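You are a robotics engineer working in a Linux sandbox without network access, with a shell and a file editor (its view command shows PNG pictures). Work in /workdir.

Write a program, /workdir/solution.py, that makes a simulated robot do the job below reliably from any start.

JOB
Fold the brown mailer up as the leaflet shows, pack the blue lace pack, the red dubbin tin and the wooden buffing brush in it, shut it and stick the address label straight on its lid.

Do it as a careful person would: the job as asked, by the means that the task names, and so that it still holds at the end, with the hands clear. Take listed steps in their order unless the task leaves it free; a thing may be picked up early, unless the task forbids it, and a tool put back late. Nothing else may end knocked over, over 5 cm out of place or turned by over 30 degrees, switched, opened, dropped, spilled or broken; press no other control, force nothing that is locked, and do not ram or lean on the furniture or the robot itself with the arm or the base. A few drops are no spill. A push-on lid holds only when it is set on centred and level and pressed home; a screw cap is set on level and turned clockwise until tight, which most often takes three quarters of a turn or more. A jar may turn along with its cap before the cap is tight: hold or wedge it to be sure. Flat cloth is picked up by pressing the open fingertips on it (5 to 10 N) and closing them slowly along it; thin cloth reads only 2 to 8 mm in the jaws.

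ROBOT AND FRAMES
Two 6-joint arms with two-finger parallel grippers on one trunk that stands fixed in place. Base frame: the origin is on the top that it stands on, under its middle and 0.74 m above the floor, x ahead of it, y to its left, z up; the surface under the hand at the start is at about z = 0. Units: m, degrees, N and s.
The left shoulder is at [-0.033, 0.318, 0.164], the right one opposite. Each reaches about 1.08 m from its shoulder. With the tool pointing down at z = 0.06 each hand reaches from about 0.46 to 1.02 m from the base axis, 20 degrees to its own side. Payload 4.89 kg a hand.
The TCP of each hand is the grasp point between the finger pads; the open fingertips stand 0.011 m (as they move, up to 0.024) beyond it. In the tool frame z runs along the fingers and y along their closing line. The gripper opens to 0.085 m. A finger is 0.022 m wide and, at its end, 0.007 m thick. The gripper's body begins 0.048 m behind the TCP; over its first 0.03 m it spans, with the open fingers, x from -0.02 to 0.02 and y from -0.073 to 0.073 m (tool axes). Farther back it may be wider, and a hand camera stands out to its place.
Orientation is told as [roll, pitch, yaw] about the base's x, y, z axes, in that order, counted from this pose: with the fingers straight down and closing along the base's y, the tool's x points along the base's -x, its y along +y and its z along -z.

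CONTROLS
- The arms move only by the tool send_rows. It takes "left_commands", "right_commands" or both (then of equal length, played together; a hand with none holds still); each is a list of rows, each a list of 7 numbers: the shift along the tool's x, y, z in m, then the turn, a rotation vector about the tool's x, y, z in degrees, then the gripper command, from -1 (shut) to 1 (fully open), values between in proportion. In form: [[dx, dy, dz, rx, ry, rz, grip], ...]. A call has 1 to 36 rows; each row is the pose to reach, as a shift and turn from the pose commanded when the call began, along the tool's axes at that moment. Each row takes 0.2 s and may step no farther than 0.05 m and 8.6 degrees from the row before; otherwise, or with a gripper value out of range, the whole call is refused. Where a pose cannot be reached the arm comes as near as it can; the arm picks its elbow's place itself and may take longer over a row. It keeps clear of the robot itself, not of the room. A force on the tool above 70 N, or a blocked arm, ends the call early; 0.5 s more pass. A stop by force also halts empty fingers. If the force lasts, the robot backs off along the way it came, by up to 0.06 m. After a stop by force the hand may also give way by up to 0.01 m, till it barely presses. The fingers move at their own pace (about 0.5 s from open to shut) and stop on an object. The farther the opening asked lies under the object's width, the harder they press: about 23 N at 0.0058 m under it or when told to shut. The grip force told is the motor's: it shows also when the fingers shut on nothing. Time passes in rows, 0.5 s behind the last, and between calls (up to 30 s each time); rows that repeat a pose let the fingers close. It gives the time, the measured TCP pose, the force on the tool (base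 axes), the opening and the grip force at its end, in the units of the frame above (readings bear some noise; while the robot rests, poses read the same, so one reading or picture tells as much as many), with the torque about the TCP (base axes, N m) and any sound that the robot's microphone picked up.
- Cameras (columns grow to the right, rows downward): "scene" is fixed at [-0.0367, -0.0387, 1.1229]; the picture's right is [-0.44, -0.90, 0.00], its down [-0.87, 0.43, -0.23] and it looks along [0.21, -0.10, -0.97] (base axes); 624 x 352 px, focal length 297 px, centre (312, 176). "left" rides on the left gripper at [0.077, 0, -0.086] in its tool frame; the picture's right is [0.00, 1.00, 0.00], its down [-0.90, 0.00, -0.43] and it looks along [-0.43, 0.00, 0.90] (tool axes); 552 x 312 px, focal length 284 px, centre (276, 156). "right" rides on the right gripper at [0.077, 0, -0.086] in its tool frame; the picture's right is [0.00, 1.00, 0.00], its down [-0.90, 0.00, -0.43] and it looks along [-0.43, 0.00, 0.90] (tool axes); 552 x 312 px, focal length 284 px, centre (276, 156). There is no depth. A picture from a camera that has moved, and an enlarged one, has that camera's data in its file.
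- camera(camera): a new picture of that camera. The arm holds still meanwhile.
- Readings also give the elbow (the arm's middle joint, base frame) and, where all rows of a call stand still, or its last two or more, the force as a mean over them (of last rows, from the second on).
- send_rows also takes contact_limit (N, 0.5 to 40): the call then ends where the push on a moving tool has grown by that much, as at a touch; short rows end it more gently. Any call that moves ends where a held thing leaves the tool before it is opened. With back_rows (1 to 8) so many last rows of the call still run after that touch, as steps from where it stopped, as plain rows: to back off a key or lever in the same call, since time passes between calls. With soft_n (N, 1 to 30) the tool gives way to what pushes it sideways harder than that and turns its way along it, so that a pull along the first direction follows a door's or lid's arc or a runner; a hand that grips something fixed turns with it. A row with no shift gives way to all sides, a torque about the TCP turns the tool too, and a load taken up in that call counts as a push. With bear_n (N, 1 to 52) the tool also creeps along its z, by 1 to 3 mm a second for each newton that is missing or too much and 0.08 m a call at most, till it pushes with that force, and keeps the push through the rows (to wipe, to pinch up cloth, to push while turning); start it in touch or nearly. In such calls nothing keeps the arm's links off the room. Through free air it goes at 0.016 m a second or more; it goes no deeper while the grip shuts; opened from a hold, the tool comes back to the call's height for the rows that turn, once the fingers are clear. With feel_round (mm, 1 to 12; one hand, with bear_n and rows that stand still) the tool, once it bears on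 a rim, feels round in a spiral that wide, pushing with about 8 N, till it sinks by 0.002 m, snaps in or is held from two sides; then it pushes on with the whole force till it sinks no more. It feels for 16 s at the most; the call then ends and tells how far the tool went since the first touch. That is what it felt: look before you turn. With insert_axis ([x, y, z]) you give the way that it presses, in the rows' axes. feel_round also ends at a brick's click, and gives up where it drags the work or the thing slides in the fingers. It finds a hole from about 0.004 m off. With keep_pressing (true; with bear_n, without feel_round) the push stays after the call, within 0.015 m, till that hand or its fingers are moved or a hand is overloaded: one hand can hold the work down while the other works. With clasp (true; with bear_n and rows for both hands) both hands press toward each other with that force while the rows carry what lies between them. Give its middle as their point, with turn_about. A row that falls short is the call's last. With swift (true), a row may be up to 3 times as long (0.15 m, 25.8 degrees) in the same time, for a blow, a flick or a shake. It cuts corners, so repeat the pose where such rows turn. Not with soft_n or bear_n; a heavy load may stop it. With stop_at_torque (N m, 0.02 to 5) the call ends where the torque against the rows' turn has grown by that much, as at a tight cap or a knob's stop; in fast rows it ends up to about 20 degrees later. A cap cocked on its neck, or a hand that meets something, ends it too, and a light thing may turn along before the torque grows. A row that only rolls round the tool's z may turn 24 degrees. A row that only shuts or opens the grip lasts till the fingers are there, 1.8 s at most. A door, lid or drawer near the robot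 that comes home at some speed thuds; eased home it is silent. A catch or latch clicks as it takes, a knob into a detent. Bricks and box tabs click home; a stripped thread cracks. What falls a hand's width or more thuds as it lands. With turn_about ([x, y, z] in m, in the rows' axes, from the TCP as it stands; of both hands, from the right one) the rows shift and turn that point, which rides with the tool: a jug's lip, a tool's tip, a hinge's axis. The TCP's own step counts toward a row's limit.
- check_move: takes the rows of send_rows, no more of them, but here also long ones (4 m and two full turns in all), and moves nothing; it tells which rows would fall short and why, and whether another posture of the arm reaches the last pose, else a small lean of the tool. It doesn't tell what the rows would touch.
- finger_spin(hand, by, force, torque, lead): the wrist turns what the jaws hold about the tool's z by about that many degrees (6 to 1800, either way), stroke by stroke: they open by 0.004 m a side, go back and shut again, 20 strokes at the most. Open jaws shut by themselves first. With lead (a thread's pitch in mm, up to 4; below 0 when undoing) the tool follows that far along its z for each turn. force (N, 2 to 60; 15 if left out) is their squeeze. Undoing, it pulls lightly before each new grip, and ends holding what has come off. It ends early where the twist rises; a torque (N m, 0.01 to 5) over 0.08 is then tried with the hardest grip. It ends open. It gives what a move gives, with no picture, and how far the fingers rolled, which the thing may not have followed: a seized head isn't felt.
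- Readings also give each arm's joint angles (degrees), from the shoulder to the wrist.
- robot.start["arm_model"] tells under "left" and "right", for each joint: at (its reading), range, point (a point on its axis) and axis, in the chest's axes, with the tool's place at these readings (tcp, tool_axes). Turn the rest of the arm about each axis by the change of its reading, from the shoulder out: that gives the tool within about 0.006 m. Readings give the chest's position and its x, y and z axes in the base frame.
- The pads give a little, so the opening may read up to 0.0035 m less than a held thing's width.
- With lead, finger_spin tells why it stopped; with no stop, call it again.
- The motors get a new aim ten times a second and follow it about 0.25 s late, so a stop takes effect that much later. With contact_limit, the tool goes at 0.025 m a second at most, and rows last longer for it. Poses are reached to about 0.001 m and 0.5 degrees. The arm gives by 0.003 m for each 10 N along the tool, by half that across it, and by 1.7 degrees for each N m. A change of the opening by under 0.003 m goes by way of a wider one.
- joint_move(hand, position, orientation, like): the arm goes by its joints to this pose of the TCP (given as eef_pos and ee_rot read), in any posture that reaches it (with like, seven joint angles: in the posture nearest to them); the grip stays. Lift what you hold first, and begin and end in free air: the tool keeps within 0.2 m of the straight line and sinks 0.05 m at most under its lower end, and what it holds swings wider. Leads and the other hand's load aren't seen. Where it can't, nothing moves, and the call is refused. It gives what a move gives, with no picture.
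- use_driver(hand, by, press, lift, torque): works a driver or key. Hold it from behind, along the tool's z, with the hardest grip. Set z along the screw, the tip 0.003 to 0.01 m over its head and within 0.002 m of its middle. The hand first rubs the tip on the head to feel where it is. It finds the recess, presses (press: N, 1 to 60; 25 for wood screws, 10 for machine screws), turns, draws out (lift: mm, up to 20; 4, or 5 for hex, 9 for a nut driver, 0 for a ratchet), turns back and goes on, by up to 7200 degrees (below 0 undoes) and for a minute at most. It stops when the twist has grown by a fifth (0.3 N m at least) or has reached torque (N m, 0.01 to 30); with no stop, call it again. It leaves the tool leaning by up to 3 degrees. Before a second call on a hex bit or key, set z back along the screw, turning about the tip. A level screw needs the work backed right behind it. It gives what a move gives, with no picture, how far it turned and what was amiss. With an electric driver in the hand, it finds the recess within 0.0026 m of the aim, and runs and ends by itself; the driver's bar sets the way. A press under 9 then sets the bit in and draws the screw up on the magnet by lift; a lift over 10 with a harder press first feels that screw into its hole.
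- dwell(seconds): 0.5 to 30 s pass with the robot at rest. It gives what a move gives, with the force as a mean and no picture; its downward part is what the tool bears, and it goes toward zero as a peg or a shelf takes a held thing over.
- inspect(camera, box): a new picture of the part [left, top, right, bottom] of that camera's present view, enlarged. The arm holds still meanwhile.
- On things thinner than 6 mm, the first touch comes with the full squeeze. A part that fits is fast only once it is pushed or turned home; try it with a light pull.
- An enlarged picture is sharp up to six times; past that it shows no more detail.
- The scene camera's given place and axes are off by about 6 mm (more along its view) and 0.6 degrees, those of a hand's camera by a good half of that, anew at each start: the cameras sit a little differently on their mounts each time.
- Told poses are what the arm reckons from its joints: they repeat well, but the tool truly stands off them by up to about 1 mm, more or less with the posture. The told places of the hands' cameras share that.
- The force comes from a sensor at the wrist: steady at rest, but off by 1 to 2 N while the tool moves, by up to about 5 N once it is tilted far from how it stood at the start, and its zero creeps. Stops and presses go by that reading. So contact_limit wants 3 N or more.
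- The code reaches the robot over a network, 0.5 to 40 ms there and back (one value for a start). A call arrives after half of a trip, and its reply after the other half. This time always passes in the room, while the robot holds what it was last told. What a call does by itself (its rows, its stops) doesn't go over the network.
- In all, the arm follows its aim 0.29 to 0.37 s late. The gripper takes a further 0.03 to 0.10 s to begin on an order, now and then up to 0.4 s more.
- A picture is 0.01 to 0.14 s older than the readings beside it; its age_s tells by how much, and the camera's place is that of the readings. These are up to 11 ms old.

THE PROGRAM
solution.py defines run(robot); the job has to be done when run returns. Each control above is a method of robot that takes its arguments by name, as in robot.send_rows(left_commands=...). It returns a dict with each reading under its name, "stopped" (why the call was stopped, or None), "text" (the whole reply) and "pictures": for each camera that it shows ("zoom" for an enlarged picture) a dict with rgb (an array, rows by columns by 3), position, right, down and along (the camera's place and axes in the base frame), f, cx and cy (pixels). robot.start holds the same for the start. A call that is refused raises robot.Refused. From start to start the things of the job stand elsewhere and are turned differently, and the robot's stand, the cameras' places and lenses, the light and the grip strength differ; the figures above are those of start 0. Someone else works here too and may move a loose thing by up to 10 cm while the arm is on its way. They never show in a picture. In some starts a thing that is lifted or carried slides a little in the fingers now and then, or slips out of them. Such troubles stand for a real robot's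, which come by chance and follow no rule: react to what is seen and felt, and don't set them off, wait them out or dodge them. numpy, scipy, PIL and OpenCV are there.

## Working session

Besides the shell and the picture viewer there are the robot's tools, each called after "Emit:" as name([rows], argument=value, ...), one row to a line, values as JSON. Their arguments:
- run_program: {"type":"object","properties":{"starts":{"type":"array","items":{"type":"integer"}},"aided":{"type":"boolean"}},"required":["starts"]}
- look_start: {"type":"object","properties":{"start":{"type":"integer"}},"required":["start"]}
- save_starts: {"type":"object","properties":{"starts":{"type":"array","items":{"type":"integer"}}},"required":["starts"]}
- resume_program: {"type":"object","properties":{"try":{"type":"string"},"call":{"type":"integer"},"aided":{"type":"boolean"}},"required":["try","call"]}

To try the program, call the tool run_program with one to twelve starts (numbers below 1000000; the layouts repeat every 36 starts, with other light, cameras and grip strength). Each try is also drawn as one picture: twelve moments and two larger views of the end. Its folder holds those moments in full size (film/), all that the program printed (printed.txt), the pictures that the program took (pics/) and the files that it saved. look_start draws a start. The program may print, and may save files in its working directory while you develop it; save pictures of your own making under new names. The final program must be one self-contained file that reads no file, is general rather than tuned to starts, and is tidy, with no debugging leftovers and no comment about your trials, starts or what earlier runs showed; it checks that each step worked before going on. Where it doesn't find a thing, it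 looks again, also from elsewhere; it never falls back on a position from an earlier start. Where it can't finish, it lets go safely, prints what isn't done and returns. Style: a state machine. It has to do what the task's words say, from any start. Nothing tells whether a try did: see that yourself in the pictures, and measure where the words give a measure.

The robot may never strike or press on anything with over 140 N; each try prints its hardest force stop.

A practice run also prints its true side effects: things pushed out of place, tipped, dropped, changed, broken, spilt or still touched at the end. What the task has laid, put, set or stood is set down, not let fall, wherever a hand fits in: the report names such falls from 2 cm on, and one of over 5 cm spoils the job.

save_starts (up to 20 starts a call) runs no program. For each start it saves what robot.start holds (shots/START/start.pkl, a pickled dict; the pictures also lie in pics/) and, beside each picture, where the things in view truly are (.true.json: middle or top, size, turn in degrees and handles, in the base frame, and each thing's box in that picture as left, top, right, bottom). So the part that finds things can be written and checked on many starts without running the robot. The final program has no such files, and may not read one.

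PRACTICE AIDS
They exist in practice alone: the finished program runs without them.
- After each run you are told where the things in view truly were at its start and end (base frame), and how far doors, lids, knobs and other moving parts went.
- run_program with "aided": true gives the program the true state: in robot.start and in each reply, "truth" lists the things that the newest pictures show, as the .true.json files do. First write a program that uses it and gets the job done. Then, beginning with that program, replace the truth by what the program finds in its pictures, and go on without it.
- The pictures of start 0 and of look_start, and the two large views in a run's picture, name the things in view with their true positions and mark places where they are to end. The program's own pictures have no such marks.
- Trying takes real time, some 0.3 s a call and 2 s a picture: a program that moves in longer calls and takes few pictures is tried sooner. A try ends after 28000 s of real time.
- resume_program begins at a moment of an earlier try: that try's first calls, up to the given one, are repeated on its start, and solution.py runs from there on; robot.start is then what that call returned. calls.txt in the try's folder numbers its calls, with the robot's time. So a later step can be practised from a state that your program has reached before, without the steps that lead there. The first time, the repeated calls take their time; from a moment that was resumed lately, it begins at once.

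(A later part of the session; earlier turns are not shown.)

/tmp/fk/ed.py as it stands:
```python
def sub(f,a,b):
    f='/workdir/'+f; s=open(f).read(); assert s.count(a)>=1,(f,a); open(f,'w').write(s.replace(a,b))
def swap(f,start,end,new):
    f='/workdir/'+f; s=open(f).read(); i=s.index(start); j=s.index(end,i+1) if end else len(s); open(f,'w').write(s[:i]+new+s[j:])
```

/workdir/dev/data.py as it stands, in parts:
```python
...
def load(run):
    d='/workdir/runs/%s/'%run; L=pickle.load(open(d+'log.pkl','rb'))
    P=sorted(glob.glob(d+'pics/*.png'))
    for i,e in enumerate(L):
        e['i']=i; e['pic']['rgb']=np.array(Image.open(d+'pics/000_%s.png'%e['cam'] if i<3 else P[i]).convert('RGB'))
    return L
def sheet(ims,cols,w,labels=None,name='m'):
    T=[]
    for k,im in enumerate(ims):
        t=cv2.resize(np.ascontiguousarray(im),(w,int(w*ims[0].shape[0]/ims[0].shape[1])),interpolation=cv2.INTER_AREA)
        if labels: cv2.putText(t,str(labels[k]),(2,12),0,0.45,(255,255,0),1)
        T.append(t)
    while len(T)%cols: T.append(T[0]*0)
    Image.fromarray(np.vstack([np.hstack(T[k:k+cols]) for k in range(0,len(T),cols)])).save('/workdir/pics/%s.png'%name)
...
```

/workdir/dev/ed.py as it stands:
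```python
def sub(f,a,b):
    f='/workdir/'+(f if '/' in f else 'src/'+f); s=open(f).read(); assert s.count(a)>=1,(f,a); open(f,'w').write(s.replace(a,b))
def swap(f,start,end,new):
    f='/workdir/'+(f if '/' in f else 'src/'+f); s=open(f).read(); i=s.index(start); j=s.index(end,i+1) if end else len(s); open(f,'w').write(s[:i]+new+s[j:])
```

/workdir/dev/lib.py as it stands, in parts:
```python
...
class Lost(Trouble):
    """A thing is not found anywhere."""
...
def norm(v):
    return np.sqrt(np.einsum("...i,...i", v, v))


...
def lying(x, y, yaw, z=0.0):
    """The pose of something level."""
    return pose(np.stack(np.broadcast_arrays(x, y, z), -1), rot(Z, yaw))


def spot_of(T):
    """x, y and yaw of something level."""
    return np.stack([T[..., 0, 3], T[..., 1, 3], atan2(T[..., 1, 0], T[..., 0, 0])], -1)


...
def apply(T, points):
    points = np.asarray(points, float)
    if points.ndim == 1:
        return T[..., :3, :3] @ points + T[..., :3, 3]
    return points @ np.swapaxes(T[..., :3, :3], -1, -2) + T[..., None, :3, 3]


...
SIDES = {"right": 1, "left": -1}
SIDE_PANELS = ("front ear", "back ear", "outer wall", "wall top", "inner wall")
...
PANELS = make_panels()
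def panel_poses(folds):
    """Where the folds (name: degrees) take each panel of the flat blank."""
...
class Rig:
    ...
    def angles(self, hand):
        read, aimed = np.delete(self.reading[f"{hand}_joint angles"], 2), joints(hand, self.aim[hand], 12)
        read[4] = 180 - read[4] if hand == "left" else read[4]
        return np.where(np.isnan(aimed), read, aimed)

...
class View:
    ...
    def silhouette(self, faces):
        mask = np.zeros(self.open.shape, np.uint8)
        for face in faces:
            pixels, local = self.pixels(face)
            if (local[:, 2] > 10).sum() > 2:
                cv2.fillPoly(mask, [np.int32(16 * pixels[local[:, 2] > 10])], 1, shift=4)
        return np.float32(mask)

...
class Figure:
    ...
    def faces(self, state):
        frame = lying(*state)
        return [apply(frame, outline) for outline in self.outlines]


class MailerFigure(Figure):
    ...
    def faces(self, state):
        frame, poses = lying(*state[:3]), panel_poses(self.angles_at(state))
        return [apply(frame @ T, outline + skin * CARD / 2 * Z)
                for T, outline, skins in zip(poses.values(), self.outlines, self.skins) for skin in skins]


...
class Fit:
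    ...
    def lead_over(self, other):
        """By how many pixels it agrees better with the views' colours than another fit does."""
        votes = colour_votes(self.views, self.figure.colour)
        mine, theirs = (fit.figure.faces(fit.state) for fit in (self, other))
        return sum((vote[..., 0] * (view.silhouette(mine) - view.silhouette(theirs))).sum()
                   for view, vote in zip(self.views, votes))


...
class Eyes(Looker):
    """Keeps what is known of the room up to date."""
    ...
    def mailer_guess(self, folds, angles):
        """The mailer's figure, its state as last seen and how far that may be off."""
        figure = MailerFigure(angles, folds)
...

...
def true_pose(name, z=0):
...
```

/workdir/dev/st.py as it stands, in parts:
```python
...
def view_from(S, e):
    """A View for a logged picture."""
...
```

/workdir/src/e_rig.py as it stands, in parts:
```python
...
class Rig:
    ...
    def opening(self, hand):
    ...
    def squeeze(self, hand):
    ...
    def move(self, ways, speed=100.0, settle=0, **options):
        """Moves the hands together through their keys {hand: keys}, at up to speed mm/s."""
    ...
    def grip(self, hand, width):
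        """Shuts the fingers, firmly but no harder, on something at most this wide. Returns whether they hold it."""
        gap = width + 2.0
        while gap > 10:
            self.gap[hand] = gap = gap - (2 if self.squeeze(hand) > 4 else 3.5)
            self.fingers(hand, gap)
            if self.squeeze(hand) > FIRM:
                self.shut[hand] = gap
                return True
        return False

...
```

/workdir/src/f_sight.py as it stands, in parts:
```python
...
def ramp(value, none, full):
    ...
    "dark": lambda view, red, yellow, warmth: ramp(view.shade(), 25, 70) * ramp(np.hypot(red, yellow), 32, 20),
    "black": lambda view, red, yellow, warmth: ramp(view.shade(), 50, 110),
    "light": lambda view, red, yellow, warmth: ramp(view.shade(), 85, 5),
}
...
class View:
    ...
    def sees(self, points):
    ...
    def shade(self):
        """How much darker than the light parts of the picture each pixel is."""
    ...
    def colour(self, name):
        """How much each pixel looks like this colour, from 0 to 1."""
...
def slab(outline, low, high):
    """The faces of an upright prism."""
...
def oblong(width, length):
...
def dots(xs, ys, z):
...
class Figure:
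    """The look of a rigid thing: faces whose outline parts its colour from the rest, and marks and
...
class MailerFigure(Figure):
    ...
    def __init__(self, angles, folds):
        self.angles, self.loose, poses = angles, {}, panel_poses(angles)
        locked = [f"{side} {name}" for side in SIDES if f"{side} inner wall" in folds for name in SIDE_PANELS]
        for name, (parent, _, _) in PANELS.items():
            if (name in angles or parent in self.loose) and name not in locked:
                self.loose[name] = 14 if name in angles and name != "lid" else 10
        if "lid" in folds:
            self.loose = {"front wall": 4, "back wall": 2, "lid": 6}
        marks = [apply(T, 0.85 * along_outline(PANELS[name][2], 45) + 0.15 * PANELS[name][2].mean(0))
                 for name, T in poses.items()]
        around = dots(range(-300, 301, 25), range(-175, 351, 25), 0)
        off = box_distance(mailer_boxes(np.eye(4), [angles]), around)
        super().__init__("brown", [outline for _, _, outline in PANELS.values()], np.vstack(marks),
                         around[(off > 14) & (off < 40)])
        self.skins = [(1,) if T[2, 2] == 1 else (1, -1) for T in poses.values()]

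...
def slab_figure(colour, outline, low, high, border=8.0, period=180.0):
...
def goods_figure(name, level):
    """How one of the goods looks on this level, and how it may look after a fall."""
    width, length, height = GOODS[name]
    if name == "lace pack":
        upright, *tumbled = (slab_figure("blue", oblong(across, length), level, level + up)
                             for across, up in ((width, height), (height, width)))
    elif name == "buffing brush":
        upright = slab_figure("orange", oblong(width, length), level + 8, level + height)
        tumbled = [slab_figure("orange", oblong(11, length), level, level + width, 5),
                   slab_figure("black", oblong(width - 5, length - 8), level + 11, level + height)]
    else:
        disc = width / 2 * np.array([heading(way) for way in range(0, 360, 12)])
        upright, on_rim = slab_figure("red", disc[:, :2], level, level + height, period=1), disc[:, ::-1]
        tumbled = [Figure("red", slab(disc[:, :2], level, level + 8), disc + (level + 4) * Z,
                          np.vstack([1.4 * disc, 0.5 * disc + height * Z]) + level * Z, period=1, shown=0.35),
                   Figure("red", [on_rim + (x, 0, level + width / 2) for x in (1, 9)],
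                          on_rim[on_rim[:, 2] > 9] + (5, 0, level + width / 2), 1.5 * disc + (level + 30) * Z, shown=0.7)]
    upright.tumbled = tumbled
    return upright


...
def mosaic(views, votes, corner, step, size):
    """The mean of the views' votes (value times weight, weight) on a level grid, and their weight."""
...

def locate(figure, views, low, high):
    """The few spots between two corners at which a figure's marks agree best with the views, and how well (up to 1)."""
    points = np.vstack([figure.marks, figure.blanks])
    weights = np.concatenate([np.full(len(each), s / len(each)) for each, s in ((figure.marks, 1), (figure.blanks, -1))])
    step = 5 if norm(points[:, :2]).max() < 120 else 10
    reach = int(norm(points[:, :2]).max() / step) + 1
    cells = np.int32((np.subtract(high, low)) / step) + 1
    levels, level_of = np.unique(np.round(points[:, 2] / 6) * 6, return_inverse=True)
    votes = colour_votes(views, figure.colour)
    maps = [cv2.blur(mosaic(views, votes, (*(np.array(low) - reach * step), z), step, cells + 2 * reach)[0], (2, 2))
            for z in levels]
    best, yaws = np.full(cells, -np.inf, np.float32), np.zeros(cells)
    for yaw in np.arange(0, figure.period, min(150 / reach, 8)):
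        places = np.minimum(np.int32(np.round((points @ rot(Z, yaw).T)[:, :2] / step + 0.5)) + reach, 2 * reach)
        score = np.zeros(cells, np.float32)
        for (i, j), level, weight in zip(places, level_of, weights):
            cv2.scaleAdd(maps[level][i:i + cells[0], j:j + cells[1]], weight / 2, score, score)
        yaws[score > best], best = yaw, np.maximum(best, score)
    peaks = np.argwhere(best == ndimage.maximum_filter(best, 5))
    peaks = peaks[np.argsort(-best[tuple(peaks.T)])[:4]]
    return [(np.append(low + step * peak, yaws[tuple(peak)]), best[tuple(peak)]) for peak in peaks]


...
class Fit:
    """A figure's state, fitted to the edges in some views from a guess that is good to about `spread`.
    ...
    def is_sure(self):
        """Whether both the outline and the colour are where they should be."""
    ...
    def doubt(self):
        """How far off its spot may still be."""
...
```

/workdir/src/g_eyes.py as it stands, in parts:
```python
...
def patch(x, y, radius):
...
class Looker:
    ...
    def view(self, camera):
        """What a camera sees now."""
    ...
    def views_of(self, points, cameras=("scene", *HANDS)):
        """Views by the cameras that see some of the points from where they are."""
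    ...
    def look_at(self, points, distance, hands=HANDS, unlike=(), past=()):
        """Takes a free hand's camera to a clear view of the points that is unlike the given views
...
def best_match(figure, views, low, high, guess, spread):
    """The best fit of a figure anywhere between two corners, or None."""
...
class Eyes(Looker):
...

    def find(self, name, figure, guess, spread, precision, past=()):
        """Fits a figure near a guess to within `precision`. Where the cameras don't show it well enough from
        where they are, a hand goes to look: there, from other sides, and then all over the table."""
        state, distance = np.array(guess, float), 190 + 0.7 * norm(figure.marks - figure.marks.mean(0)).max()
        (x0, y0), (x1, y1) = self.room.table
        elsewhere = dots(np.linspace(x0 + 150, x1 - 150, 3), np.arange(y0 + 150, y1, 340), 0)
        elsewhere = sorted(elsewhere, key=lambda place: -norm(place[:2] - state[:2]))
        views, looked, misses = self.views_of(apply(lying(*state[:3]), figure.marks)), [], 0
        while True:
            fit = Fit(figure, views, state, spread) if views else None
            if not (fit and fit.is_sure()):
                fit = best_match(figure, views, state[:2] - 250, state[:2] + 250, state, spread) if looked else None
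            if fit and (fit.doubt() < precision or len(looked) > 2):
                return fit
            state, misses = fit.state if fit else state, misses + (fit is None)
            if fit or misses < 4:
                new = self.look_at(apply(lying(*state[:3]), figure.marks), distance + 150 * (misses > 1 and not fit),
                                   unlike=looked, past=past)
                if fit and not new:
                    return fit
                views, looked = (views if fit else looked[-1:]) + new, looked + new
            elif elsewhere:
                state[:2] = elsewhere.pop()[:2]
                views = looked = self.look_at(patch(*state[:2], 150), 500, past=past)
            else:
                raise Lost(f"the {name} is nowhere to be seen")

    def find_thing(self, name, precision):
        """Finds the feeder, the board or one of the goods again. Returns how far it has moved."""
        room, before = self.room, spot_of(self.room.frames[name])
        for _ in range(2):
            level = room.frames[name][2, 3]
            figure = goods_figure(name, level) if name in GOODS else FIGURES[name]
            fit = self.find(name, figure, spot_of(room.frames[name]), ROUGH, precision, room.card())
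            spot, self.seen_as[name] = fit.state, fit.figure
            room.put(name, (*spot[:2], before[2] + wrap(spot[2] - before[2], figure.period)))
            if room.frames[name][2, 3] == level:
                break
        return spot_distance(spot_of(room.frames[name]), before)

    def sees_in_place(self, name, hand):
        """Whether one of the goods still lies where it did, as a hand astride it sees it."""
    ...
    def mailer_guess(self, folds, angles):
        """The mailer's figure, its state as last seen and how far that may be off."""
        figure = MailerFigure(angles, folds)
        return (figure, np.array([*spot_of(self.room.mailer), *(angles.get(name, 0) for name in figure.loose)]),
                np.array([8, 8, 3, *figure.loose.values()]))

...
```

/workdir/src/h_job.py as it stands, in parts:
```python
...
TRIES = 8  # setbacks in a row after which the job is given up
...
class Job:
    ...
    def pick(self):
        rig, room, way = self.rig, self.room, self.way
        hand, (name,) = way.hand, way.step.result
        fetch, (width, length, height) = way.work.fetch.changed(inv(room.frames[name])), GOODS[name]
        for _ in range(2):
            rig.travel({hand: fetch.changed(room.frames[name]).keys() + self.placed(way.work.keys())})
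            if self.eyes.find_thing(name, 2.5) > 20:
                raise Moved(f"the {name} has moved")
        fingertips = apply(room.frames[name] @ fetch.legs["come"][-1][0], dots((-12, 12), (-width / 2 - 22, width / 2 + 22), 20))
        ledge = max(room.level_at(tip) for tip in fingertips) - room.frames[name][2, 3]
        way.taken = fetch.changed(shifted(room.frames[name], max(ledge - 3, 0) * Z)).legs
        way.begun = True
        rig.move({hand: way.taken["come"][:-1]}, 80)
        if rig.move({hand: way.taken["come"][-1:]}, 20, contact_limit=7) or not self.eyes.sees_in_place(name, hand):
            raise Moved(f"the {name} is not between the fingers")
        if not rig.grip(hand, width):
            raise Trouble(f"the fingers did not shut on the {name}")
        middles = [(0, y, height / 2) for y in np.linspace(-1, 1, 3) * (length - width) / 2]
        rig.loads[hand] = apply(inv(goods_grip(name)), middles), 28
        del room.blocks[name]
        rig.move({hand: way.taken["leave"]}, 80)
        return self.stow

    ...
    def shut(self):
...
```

```bash
cd /workdir; cat dev/fake.py
```

```text
"""Kinematic stand-in.  fake.py [-v] layouts : -v renders pictures and uses the real Eyes."""
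import sys,pickle,time,traceback
import lib
from lib import *
from layouts import layout
def world_of(n):
    T,(table,walls)=layout(n); TRUE.clear(); TRUE.update(T); w=Room(); w.table,w.walls=table,walls; fill_room(w); return w
class Fake:
    Refused=ValueError
    def __init__(s,n): s.start=pickle.load(open('/workdir/shots/%d/start.pkl'%n,'rb')); s.t=0; s.w=world_of(n); s.pics=0; s.mount=None
    def check_move(s,**k): return {}
    def draw(s,p,T):
        s.pics+=1; w=s.w; im=np.zeros(p['rgb'].shape,np.uint8); im[:]=(150,145,125); I=inv(T)
        def poly(P,c):
            L=apply(I,along_outline(np.array(P,float),8)); L=L[L[:,2]>12]
            if len(L)>2: cv2.fillPoly(im,[np.int32(16*(p['f']*L[:,:2]/L[:,2:]+(p['cx']-.5,p['cy']-.5)))],c,shift=4)
        (x0,y0),(x1,y1)=w.table; poly([(x0,y0,0),(x1,y0,0),(x1,y1,0),(x0,y1,0)],(190,190,190))
        S=lambda n:spot_of(w.frames[n]); A=[]
        for f in FIGURES['board'].faces(S('board')): poly(f,(180,155,112))
        lf=w.frames['leaflet']@LEAFLET_FACE
        A.append([(FIGURES['leaflet'].faces(S('leaflet'))[0],(215,213,202))]+[(apply(lf@pose((x,y,0)),slab(oblong(55,50),0,0)[0]),(170,140,105)) for x in range(-162,163,81) for y in (65,195)])
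        A.append([(f,(80,83,88)) for f in FEEDER_BODY.faces(S('feeder'))]+[(FIGURES['feeder'].faces(S('feeder'))[0],(235,236,238))]*('label' not in w.folds))
        M=[(f,(182,157,120)) for f in (lambda g:g.faces([*spot_of(w.mailer),*[w.folds.get(k,0) for k in g.loose]]))(MailerFigure(w.folds,w.folds))]
        for n,c in zip(GOODS,((40,70,140),(140,50,48),(180,135,88))):
            F=[(f,c) for f in goods_figure(n,w.frames[n][2,3]).faces(S(n))]
            if n not in w.folds: A.append(F)
            elif 'lid' not in w.folds: M+=F
        if 'label' in w.folds: M.append((STUCK_LABEL.faces(spot_of(w.mailer@pose(LABEL_AT)))[0],(235,236,238)))
        for k,G in sorted(enumerate([M]+A),key=lambda a:-1e9 if a[0]==0 and not w.folds else -norm(a[1][0][0].mean(0)-T[:3,3])):
            for f,c in G: poly(f,c)
        return dict(p,rgb=im,position=T[:3,3]/1000,right=T[:3,0],down=T[:3,1],along=T[:3,2])
    def camera(s,camera): return dict(pictures={camera:s.draw(s.start['pictures'][camera],s.eyes.carrier(camera)@s.eyes.mounts[camera])})
class FRig(Rig):
    def at(s,h): return s.aim[h] if hasattr(s,'aim') else Rig.at(s,h)
    def send(s,rows,**o):
        s.robot.t+=0.5+0.2*max(map(len,rows.values())); s.reading=dict(s.reading)
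        for h,k in rows.items():
            if k: s.aim[h],s.gap[h]=k[-1]
    def opening(s,h): return max(s.gap[h],34) if hasattr(s,'gap') else 85
    def travel(s,*a,**k): s.last=a; Rig.travel(s,*a,**k)
    def dwell(s,t): s.robot.t+=t
    heard=property(lambda s:'click',lambda s,v:0)
    def press(s,h,on,f): s.move({h:[on]})
class FEyes:
    def __init__(s,rig,room): s.room,s.w=room,rig.robot.w
    def survey(s): s.room.table,s.room.walls=s.w.table,s.w.walls; fill_room(s.room)
    find_mailer=check_mailer=find_thing=look_at=check_feeder=lambda *a,**k:0
    sees_ears_in=sees_packed=lambda *a:True
    find_stuck_label=lambda s:(0,0,0)
    def sees_folded(s,r): s.room.angles.update(r); return True
VISION='-v' in sys.argv
lib.Rig=FRig
if not VISION: lib.Eyes=FEyes
def one(n):
    R=Fake(n); w=R.w
    if VISION: R.start['pictures']={c:R.draw(p,camera_pose(p)) for c,p in R.start['pictures'].items()}
    j=Job(R); R.eyes=j.eyes; out='%d:'%n; t0=time.process_time(); state=j.survey
    while state and state!=j.finish:
        name=state.__name__; haul=j.haul
        if name=='drag': out+=' %s%s%s'%(j.haul[0][0],'@' if 'push' in j.haul[1].legs else '_' if 'on' in j.haul[1].legs else '>',str(spot_of(j.haul[2][-1]).round().astype(int).tolist()).replace(' ','')[1:-1])
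        if state in j.steps.values(): out+=' %s%s%.0f'%(name[:2].upper(),j.way.hand[0],rate_step(j.room,[j.way.step],j.room.mailer[None],0)[0][0])
        if name=='verify':
            w.folds.update(j.way.step.result)
            for g in set(GOODS)&set(j.way.step.result): w.frames[g]=w.mailer@pose((*PACKED_AT[g],CARD))
        if name not in ('plan','verify'): out+='?'*bool(j.itinerary and j.itinerary[0][0] is None)+'*'*int((6-j.room.tight)/4)
        try: state=state()
        except Exception as e:
            out+=' FAIL %s %s'%(e,'/'.join('%s'%f.name for f in traceback.extract_tb(e.__traceback__)[1:6]))
            if not isinstance(e,Trouble): out+=traceback.format_exc()[-600:]
            pickle.dump((j.room,j.rig.aim,j.rig.gap,getattr(j.rig,'last',None),j.rig.loads),open('/tmp/fail%d.pkl'%n,'wb')); break
        if name=='drag': w.mailer=haul[2][-1]
        if name=='survey' and VISION: out+=' survey t%.0f p%d c%.0f %s %s'%(R.t,R.pics,time.process_time()-t0,(j.room.table-w.table).ravel(),[k for k in j.room.blocks if 'clut' in k])
    return out+' sim %.0f cpu %.0f'%(R.t,time.process_time()-t0)+(' pics %d'%R.pics)*VISION
if __name__=='__main__':
    from multiprocessing import Pool
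    for o in Pool(2).imap(one,[int(a) for a in sys.argv[1:] if a[0]!='-'] or range(36)): print(o,flush=True)
```

```bash
cat > /tmp/e1.py <<'E'
from ed import *
sub('f_sight.py','''    "black": lambda view, red, yellow, warmth: ramp(view.shade(), 50, 110),\n''','')
swap('f_sight.py','''    if name == "lace pack":
        upright, *tumbled''','''    else:
        disc =''','''    if name == "lace pack":
        upright, tumbled = slab_figure("blue", oblong(width, length), level, level + height), []
    elif name == "buffing brush":
        upright = slab_figure("orange", oblong(width, length), level + 8, level + height)
        tumbled = [slab_figure("orange", oblong(11, length), level, level + width, 5)]
''')
swap('f_sight.py','''        tumbled = [Figure("red", slab(disc''','''    upright.tumbled''','''        tumbled = [Figure("red", [on_rim + (x, 0, level + width / 2) for x in (1, 9)],
                          on_rim[on_rim[:, 2] > 9] + (5, 0, level + width / 2), 1.5 * disc + (level + 30) * Z, shown=0.7),
                   Figure("red", slab(disc[:, :2], level, level + 8), disc + (level + 4) * Z,
                          np.vstack([1.4 * disc, 0.5 * disc + height * Z]) + level * Z, period=1, shown=0.35)]
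''')
sub('f_sight.py','''def locate(figure''','''def speck(colour, views, table):
    """Where on the table the views show most of a colour, if they show any."""
    votes = [np.dstack([view.colour(colour) * view.open, view.open]) for view in views]
    amount = cv2.blur(mosaic(views, votes, (*(table[0] + 15), 0), 5, np.int32(table[1] - table[0] - 30) // 5)[0], (13, 13))
    return table[0] + 15 + 5 * np.array(np.unravel_index(amount.argmax(), amount.shape)) if amount.max() > 0.015 else None


def locate(figure''')
swap('g_eyes.py','''    def find(self, name''','''    def find_thing''','''    def match_near(self, figure, views, guess, spread):
        """The best fit on the table near a guess, of a figure or else of one that the thing may have after a fall."""
        low, high = np.clip([guess[:2] - 250, guess[:2] + 250], *self.room.table)
        return next(filter(None, (best_match(each, views, low, high, guess, spread) for each in [figure, *figure.tumbled])),
                    None)

    def find_near(self, upright, guess, spread, precision, past):
        """Fits a figure near a guess to within `precision`, or returns None. Where the cameras
        don't show it well enough from where they are, a hand goes to look, from several sides."""
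        figure, state, distance = upright, guess, 190 + 0.7 * norm(upright.marks - upright.marks.mean(0)).max()
        views, looked, misses = self.views_of(apply(lying(*state[:3]), figure.marks)), [], 0
        while True:
            fit = Fit(figure, views, state, spread) if views else None
            if not (fit and fit.is_sure()):
                fit = self.match_near(upright, views, state, spread) if looked else None
            if fit and (fit.doubt() < precision or len(looked) > 2) or not fit and misses > 2:
                return fit
            figure, state, misses = (fit.figure, fit.state, misses) if fit else (upright, state, misses + 1)
            new = self.look_at(apply(lying(*state[:3]), figure.marks), distance + 150 * (misses > 1 and not fit),
                               unlike=looked, past=past)
            if fit and not new:
                return fit
            views, looked = (views if fit else looked[-1:]) + new, looked + new

    def leads(self, figure, guess, spread, past):
        """Where a thing may be: at the guess, or else wherever looks all over the table show a sign of it."""
        yield guess
        (x0, y0), (x1, y1) = table = self.room.table
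        places = dots(np.linspace(x0 + 150, x1 - 150, 3), np.arange(y0 + 150, y1, 340), 0)[:, :2]
        for place in sorted(places, key=lambda place: norm(place - guess[:2])):
            views = self.look_at(patch(*place, 150), 500, past=past)
            fit = self.match_near(figure, views, np.array([*place, *guess[2:]]), spread)
            place = speck(figure.colour, views, table) if views and figure.colour == "red" else None
            if fit or place is not None:
                yield fit.state if fit else np.array([*place, *guess[2:]])

    def find(self, name, figure, guess, spread, precision, past=()):
        for lead in self.leads(figure, np.array(guess, float), spread, past):
            fit = self.find_near(figure, lead, spread, precision, past)
            if fit:
                return fit
        raise Lost(f"the {name} is nowhere to be seen")

''')
sub('h_job.py','''        if rig.move({hand: way.taken["come"][-1:]}, 20, contact_limit=7) or not self.eyes.sees_in_place(name, hand):
''','''        touched = rig.move({hand: way.taken["come"][-1:]}, 20, contact_limit=7)
        if touched or self.setbacks < TRIES / 2 and not self.eyes.sees_in_place(name, hand):
''')
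sub('e_rig.py','''                self.shut[hand] = gap
                return True
''','''                self.shut[hand] = gap
                return self.opening(hand) < width + 6
''')
sub('dev/fake.py','''    def press(s,h,on,f)''','''    def squeeze(s,h): return 20
    def force(s,h): return np.zeros(3)
    def press(s,h,on,f)''')
sub('dev/fake.py','sees_ears_in=sees_packed=','sees_in_place=sees_ears_in=sees_packed=')
E
cd /workdir/dev; python - < /tmp/e1.py; cat > /tmp/t3.py <<'E'
from data import load
from st import *
V=lambda v:','.join('%.0f'%x for x in v)
L=load('085_start171'); S=state('085_start171',347); c=np.array([309,-780,0.])
table=S['room'].table; print(table)
for e in L:
    if 316<e['call']<=347:
        v=view_from(S,e); p=speck('red',[v],table)
        votes=[np.dstack([v.colour('red')*v.open,v.open])]
        a=cv2.blur(mosaic([v], votes, (*(table[0] + 15), 0), 5, np.int32(table[1] - table[0] - 30) // 5)[0], (13, 13))
        print(e['call'],None if p is None else V(p-c[:2]),'%.3f'%a.max(),bool(v.sees(c[None])[0]))
E
python - < /tmp/t3.py
```

```text
[[  -95. -1020.]
 [  720.   975.]]Traceback (most recent call last):
  File "<stdin>", line 8, in <module>
NameError: name 'speck' is not defined
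```

```bash
cd /workdir/dev; cat build.sh; head -c 600 lib.py | head -5; ./build.sh dev/t_rec.py; python - < /tmp/t3.py
```

```text
#!/bin/bash
# build.sh            -> clean solution.py ; build.sh - < test.py -> with dev aids and the test's run()
cd /workdir; cat src/*.py dev/aid.py > dev/lib.py
if [ $# -eq 0 ]; then cat src/*.py > solution.py; else cat dev/lib.py "$@" > solution.py; fi
"""Fold the mailer, pack the three goods, shut it and stick the label on.

Lengths are in mm and angles in degrees, except in the calls to the robot.
The mailer's frame has its origin under the middle of its floor, x to its
right and y toward its lid.
[[  -95. -1020.]
 [  720.   975.]]
317 -9,-10 0.061 True
319 None 0.000 False
321 -4,-10 0.037 True
323 -9,-5 0.028 True
325 -9,-5 0.030 True
327 None 0.013 False
329 None 0.000 True
331 None 0.004 True
333 None 0.000 False
335 None 0.010 False
337 None 0.004 False
339 None 0.000 False
341 None 0.000 False
343 None 0.002 False
345 61,1250 0.055 False
347 None 0.000 False
```

```bash
cat > /tmp/e2.py <<'E'
from ed import *
swap('f_sight.py','def speck(','def locate(','''def red_speck(views, table):
    """Where on the table the views show most red, or None. No more than a speck shows of the tin when it is upside down."""
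    votes = [np.dstack([view.colour("red") * view.open, view.open]) for view in views]
    amount = cv2.blur(mosaic(views, votes, (*(table[0] + 15), 0), 5, np.int32(table[1] - table[0] - 30) // 5)[0], (13, 13))
    return table[0] + 15 + 5 * np.array(np.unravel_index(amount.argmax(), amount.shape)) if amount.max() > 0.018 else None


''')
swap('g_eyes.py','''    def match_near(self''','''    def find(self, name''','''    def search(self, figure, views, guess, spread):
        """The best fit on the table near a guess, of a figure or else of one that the thing may have after a fall,
        and the state at which it is worth looking again. Either may be None."""
        low, high = np.clip([guess[:2] - 250, guess[:2] + 250], *self.room.table)
        for each in [figure, *figure.tumbled]:
            fit = best_match(each, views, low, high, guess, spread)
            if fit:
                return fit, fit.state
        place = red_speck(views, self.room.table) if views and figure.colour == "red" else None
        return None, None if place is None else np.array([*place, 0])

    def find_near(self, upright, state, spread, precision, past):
        """Fits a figure near a state to within `precision`, or returns None. Where the cameras
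        don't show it well enough from where they are, a hand goes to look, from several sides."""
        figure, distance = upright, 190 + 0.7 * norm(upright.marks - upright.marks.mean(0)).max()
        views, looked, misses = self.views_of(apply(lying(*state[:3]), figure.marks)), [], 0
        while True:
            fit = Fit(figure, views, state, spread) if views else None
            if fit and fit.is_sure():
                lead = fit.state
            else:
                fit, lead = self.search(upright, views, state, spread) if looked else (None, None)
            if fit and (fit.doubt() < precision or len(looked) > 2) or not fit and misses > 3:
                return fit
            figure, misses = (fit.figure, misses) if fit else (upright, misses + 1)
            state, farther = (state, 150 * (misses > 1)) if lead is None else (lead, 0)
            new = self.look_at(apply(lying(*state[:3]), figure.marks), distance + farther, unlike=looked, past=past)
            if fit and not new:
                return fit
            views, looked = (views if fit else looked[-1:]) + new, looked + new

    def leads(self, figure, guess, spread, past):
        """Where a thing may be: at the guess, or else wherever looks all over the table show a sign of it."""
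        yield guess
        (x0, y0), (x1, y1) = self.room.table
        places = dots(np.linspace(x0 + 150, x1 - 150, 3), np.arange(y0 + 150, y1, 340), 0)[:, :2]
        for place in sorted(places, key=lambda place: norm(place - guess[:2])):
            for view in self.look_at(patch(*place, 150), 500, past=past):
                _, lead = self.search(figure, [view], np.array([*place, *guess[2:]]), spread)
                if lead is not None:
                    yield lead

''')
E
cd /workdir/dev; python - < /tmp/e2.py; ./build.sh dev/t_rec.py; ls /workdir/runs/085_start171/*.pkl | tr '\n' ' '; tail -12 /workdir/runs/085_start171/trace.txt | cut -c1-170; grep -n "shut\|wing" /workdir/runs/085_start178/trace.txt | cut -c1-220
```

```text
/workdir/runs/085_start171/log.pkl /workdir/runs/085_start171/replies.pkl /workdir/runs/085_start171/s117.pkl /workdir/runs/085_start171/s119.pkl /workdir/runs/085_start171/s128.pkl /workdir/runs/085_start171/s144.pkl /workdir/runs/085_start171/s147.pkl /workdir/runs/085_start171/s160.pkl /workdir/runs/085_start171/s165.pkl /workdir/runs/085_start171/s192.pkl /workdir/runs/085_start171/s195.pkl /workdir/runs/085_start171/s204.pkl /workdir/runs/085_start171/s220.pkl /workdir/runs/085_start171/s223.pkl /workdir/runs/085_start171/s232.pkl /workdir/runs/085_start171/s261.pkl /workdir/runs/085_start171/s264.pkl /workdir/runs/085_start171/s273.pkl /workdir/runs/085_start171/s291.pkl /workdir/runs/085_start171/s293.pkl /workdir/runs/085_start171/s302.pkl /workdir/runs/085_start171/s315.pkl /workdir/runs/085_start171/s347.pkl /workdir/runs/085_start171/s37.pkl /workdir/runs/085_start171/s44.pkl /workdir/runs/085_start171/s53.pkl /workdir/runs/085_start171/s77.pkl /workdir/runs/085_start171/s80.pkl /workdir/runs/085_start171/s89.pkl #294 t586 drag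 r> to 456,399,-49 p2 c0
#302 t601 plan @458,399,-49 p3 c0
#305 t601 pick r p4 c1
   #315 stop: stopped in row 9 (right hand): the held thing left the tool; the commanded pose is now the
#314 t616 stow r !!Trouble: what the hand held has slipped out [deliver/arrive/travel/try_travel/follow] p0 c0
#315 t619 recover p0 c0
#315 t619 verify !!Trouble: the step 'pack' did not work [] 777,-899,-54 t170 p17 c6
#347 t666 recover p0 c0
#347 t666 plan @457,398,-48 p2 c9
#350 t669 pick l !!Lost: the dubbin tin is nowhere to be seen [find_thing/find] p23 c9
#399 t781 recover p0 c0
#399 t781 finish l p0 c0
74:#487 t1061 wing r p4 c1
77:#504 t1117 wing l p4 c1
87:#535 t1171 shut l p4 c1
88:#566 t1218 verify !!Trouble: the step 'shut' did not work [] fw=84/120 l=90/77 tf=89 p5 c2
92:#578 t1227 shut l ERR(5,8,-5) p4 c0
93:#600 t1292 verify !!Trouble: the step 'shut' did not work [] ERR(0,-4,-1) p5 c2
100:#623 t1350 shut l p4 c0
101:#646 t1390 verify !!Trouble: the step 'shut' did not work [] p5 c2
109:#669 t1436 shut l p4 c0
110:#691 t1474 verify !!Trouble: the step 'shut' did not work [] p5 c2
114:#700 t1480 shut l ERR(4,8,-5) p4 c0
115:#723 t1537 verify !!Trouble: the step 'shut' did not work [] p5 c1
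122:#746 t1591 shut l p4 c0
```

```bash
cd /workdir/dev; cat st.py; cat data.py; sed -n 72,130p /workdir/runs/085_start178/trace.txt | cut -c1-150 | grep -v "recover\|drag" | head -40
```

```text
"""state(run, call): the pickled job state"""
import pickle, lib
class Here(pickle.Unpickler):
    def find_class(s, m, n): return getattr(lib,n) if hasattr(lib,n) and not m.startswith(('numpy', 'builtins')) else super().find_class(m, n)
def state(run, call): return Here(open('/workdir/runs/%s/s%d.pkl'%(run,call),'rb')).load()
from lib import *
def view_from(S, e):
    """A View for a logged picture."""
    arms={h:arm_shape(h,joints(h,e['aim'][h],12),e['gap'][h])[1] for h in HANDS}; kept={h:BESIDE_LENS|(h!=e['cam']) for h in HANDS}
    return View(S['lenses'][e['cam']],e['pic'],np.vstack([MAST_BALLS]+[arms[h][kept[h]] for h in HANDS]),np.concatenate([MAST_RADII]+[ARM_RADII[kept[h]] for h in HANDS]))
import pickle,glob,numpy as np,cv2
from PIL import Image
def load(run):
    d='/workdir/runs/%s/'%run; L=pickle.load(open(d+'log.pkl','rb'))
    P=sorted(glob.glob(d+'pics/*.png'))
    for i,e in enumerate(L):
        e['i']=i; e['pic']['rgb']=np.array(Image.open(d+'pics/000_%s.png'%e['cam'] if i<3 else P[i]).convert('RGB'))
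    return L
def sheet(ims,cols,w,labels=None,name='m'):
    T=[]
    for k,im in enumerate(ims):
        t=cv2.resize(np.ascontiguousarray(im),(w,int(w*ims[0].shape[0]/ims[0].shape[1])),interpolation=cv2.INTER_AREA)
        if labels: cv2.putText(t,str(labels[k]),(2,12),0,0.45,(255,255,0),1)
        T.append(t)
    while len(T)%cols: T.append(T[0]*0)
    Image.fromarray(np.vstack([np.hstack(T[k:k+cols]) for k in range(0,len(T),cols)])).save('/workdir/pics/%s.png'%name)
RUNS=['071_start%d'%n for n in (1,2,5,9,20,29,4,10,19,23,27,28)]
def replies(run):
    f=open('/workdir/runs/%s/replies.pkl'%run,'rb'); L=[]
    while True:
        try: L.append(pickle.load(f))
        except EOFError: return L
def at(r,h):
    from lib import Rotation,DOWN,pose
    return pose(1000*np.array(r[h+'_eef_pos']),Rotation.from_euler('xyz',r[h+'_ee_rot'],degrees=True).as_matrix()@DOWN)
#484 t1061 verify -6,3,90 t0 p2 c0
#486 t1061 plan @338,18,-79 p1 c41
#487 t1061 wing r p4 c1
#501 t1117 verify bw=91 rlw=90 p3 c0
#504 t1117 plan @337,20,-78 p0 c0
#504 t1117 wing l p4 c1
#519 t1147 verify llw=90 p3 c0
#522 t1147 plan @337,20,-78 p0 c4
#532 t1171 plan @377,79,-150 p3 c0
   #553 stop: stopped in row 25 (left hand): the held thing left the tool; the commanded pose is now the
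   #555 stop: stopped in row 4 (left hand): the held thing left the tool; the commanded pose is now the 
   #557 stop: stopped in row 1 (left hand): the held thing left the tool; the commanded pose is now the 
   #559 stop: stopped in row 1 (left hand): the held thing left the tool; the commanded pose is now the 
   #565 stop: stopped in row 3 (right hand): the held thing left the tool; the commanded pose is now the
#535 t1171 shut l p4 c1
#566 t1218 verify !!Trouble: the step 'shut' did not work [] fw=84/120 l=90/77 tf=89 p5 c2
#575 t1227 plan @379,81,-150 p3 c26
   #599 stop: stopped in row 3 (right hand): the held thing left the tool; the commanded pose is now the
#578 t1227 shut l ERR(5,8,-5) p4 c0
#600 t1292 verify !!Trouble: the step 'shut' did not work [] ERR(0,-4,-1) p5 c2
#607 t1298 plan @378,92,-145 p2 c28
   #616 stop: stopped in row 2 (left hand): the held thing left the tool; the commanded pose is now the 
#620 t1350 plan @378,101,-148 p3 c0
   #645 stop: stopped in row 3 (right hand): the held thing left the tool; the commanded pose is now the
#623 t1350 shut l p4 c0
#646 t1390 verify !!Trouble: the step 'shut' did not work [] p5 c2
#653 t1396 plan @378,101,-148 p2 c21
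   #661 stop: stopped in row 1 (left hand): the held thing left the tool; the commanded pose is now the 
   #663 stop: stopped in row 2 (left hand): the held thing left the tool; the commanded pose is now the 
#666 t1436 plan @407,93,-148 p3 c0
   #690 stop: stopped in row 3 (right hand): the held thing left the tool; the commanded pose is now the
#669 t1436 shut l p4 c0
#691 t1474 verify !!Trouble: the step 'shut' did not work [] p5 c2
#698 t1480 plan @407,93,-148 p2 c19
   #722 stop: stopped in row 3 (right hand): the held thing left the tool; the commanded pose is now the
#700 t1480 shut l ERR(4,8,-5) p4 c0
#723 t1537 verify !!Trouble: the step 'shut' did not work [] p5 c1
#730 t1543 plan @406,104,-143 p2 c21
   #740 stop: stopped in row 2 (right hand): the held thing left the tool; the commanded pose is now the
#743 t1591 plan @422,129,-142 p3 c0
```

```bash
cd /workdir/dev; cat > /tmp/t4.py <<'E'
from data import *
from st import *
run='085_start178'
L=load(run); S=state(run,566); room=S['room']; result=S['job']['way'].step.result
print(result, {k:round(v) for k,v in room.angles.items()})
es=[e for e in L if 566<e['call']<=575]
views=[view_from(S,e) for e in es]
print([(e['call'],e['cam'],e['tag'][-30:]) for e in es])
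class E_: pass
ey=Eyes.__new__(Eyes); ey.room=room
guesses=[ey.mailer_guess({**room.folds, **result}, {**room.angles, **result})]
for share in (0.5,0):
    partly={name: share*angle+(1-share)*room.angles.get(name,0) for name,angle in result.items()}
    guesses.append(ey.mailer_guess(room.folds,{**room.angles,**partly}))
for seen in (views[:3],views[:4],views[3:]):
    fits=[Fit(f,seen,g,s) for f,g,s in guesses]
    for f in fits: print(f.state.round(),'%.2f'%f.share,f.is_sure(),round(f.lead_over(fits[0])))
print(spot_of(true_pose('brown mailer')) if 0 else '')
ims=[]
for e,v in zip(es,views):
    im=e['pic']['rgb'].copy()
    for f,c in zip(fits[:2],((0,255,0),(255,0,0))):
        m=v.silhouette(f.figure.faces(f.state)); cs,_=cv2.findContours(np.uint8(m),cv2.RETR_LIST,cv2.CHAIN_APPROX_NONE); cv2.drawContours(im,cs,-1,c,1)
    ims.append(im)
sheet(ims[1:],2,500)
E
python - < /tmp/t4.py
```

```text
{'lid': 90, 'tuck flap': 90} {'front wall': 121, 'right front ear': 90, 'left front ear': 90, 'back wall': 91, 'lid': 0, 'tuck flap': 9, 'right back ear': 90, 'right lid wing': 76, 'left back ear': 90, 'left lid wing': 90, 'right outer wall': 90, 'right wall top': 90, 'right inner wall': 90, 'left outer wall': 90, 'left wall top': 90, 'left inner wall': 90}
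[(567, 'scene', 'er/verify/sees_folded/views_of'), (568, 'left', 'er/verify/sees_folded/views_of'), (569, 'right', 'er/verify/sees_folded/views_of'), (571, 'left', 'per/verify/sees_folded/look_at'), (573, 'right', 'per/verify/sees_folded/look_at')]
[ 379.   81. -150.  121.   91.   79.] 0.78 True 0
[ 380.   82. -150.  103.   90.   39.   97.   76.   90.] 0.89 True -601
[ 379.   81. -150.   85.   91.    9.    0.   76.   90.] 0.75 True -23289
[ 378.   81. -150.  121.   90.   79.] 0.72 True 0
[ 379.   80. -150.  100.   91.   62.   49.   74.   90.] 0.72 True -31134
[ 379.   80. -150.   85.   91.    9.    0.   98.  103.] 0.77 True -23620
[ 379.   81. -150.  120.   89.   77.] 0.83 True 0
[ 379.   81. -150.  113.   91.   63.   48.   74.   90.] 0.67 True -8576
[ 379.   81. -150.  112.   89.    5.   15.   99.  105.] 0.41 False -9716
```

```bash
cat > /tmp/e3.py <<'E'
from ed import *
swap('f_sight.py','''        self.angles, self.loose, poses = angles, {}, panel_poses(angles)''','''        marks = [apply(T, 0.85''','''        self.angles, self.loose = dict(angles), {}
        locked = [f"{side} {name}" for side in SIDES if f"{side} inner wall" in folds for name in SIDE_PANELS]
        for name, (parent, _, _) in PANELS.items():
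            if (name in angles or parent in self.loose) and name not in locked:
                self.loose[name] = 14 if name in angles and name != "lid" else 10
        if locked:
            self.angles["front wall"], self.loose["front wall"] = 87, 3
        if "lid" in folds:
            self.angles["back wall"], self.loose = 90, {"front wall": 3, "back wall": 2, "lid": 6}
        poses = panel_poses(self.angles)
''')
sub('g_eyes.py','*(angles.get(name, 0) for name in figure.loose)','*(figure.angles.get(name, 0) for name in figure.loose)')
E
cd /workdir/dev; python - < /tmp/e3.py; ./build.sh dev/t_rec.py; python - < /tmp/t4.py | tail -10; grep -h "fw=[0-9]*/" /workdir/runs/085*/trace.txt | cut -c1-140 | head -30
```

```text
[ 379.   81. -150.   85.   91.   88.] 0.99 True 0
[ 380.   81. -150.   85.   90.   39.   96.   76.   90.] 0.97 True -1526
[ 379.   81. -150.   85.   91.    9.    0.   76.   90.] 0.75 True -24926
[ 378.   80. -150.   85.   91.   87.] 0.99 True 0
[ 379.   80. -150.   85.   91.   62.   49.   75.   90.] 0.75 True -31935
[ 379.   80. -150.   85.   91.    9.    0.   98.  105.] 0.77 True -25627
[ 379.   81. -150.   85.   90.   88.] 0.97 True 0
[ 379.   80. -150.   85.   91.   63.   49.   75.   90.] 0.69 True -8649
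[ 379.   81. -150.   85.   89.    3.   13.   99.  103.] 0.64 True -6948

#59 t189 verify fw=87/93 rfe=-13 lfe=-13/0 p3 c0
#566 t1218 verify !!Trouble: the step 'shut' did not work [] fw=84/120 l=90/77 tf=89 p5 c2
```

```bash
cd /workdir/dev; OMP_NUM_THREADS=1 timeout 570 python fake.py 30 25 34 18 2>&1 | cut -c1-900
```

```text
30: l_0,-184,-67* FRr332* l>-40,-264,41* l_-40,-284,41* LIr598* FAIL there is no room for the hands plan sim 114 cpu 116
25: l_14,-344,-29 l@-7,-283,1 l@5,-179,41 l_56,-136,45 FRl150 r>296,-156,93 LIr217 r>296,-76,81 BAr80 r>396,244,81 EAl245 r>296,84,93 l>436,364,-87 EAl245 SIl254 r>396,364,-87 SIr254 r>416,364,-63 PIr206 PIr257 PIr0 WIl0 r>356,224,69 WIl0 r>336,164,105 SHl0 PEl259 SMl0 sim 658 cpu 122
34: l_102,-312,-52 l@59,-285,-12 l@86,-134,48 FRl141 l>206,-154,-24 LIl153 r>326,-314,-48 BAr56 r>426,-314,-84 EAr324 SIr333 r>346,46,-120 EAl245 SIl254 r>366,26,-84 PIr224 PIr41 PIr0 WIl0 WIr108 l>406,106,-144 SHl0 PEl237 SMl0 sim 584 cpu 139
18: r@57,-211,-99 l_-41,-239,-102 FRr317 r>319,-179,90 LIr200 r>299,-79,78 BAr76 r>379,281,78 EAl245 r>419,321,-90 EAl245 SIl254 SIr398 r>419,321,-66 PIr211 PIr0 PIr0 WIl0 r>319,161,-90 WIr0 l>399,161,-150 SHl0 PEl164 SMl0 sim 618 cpu 110
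```

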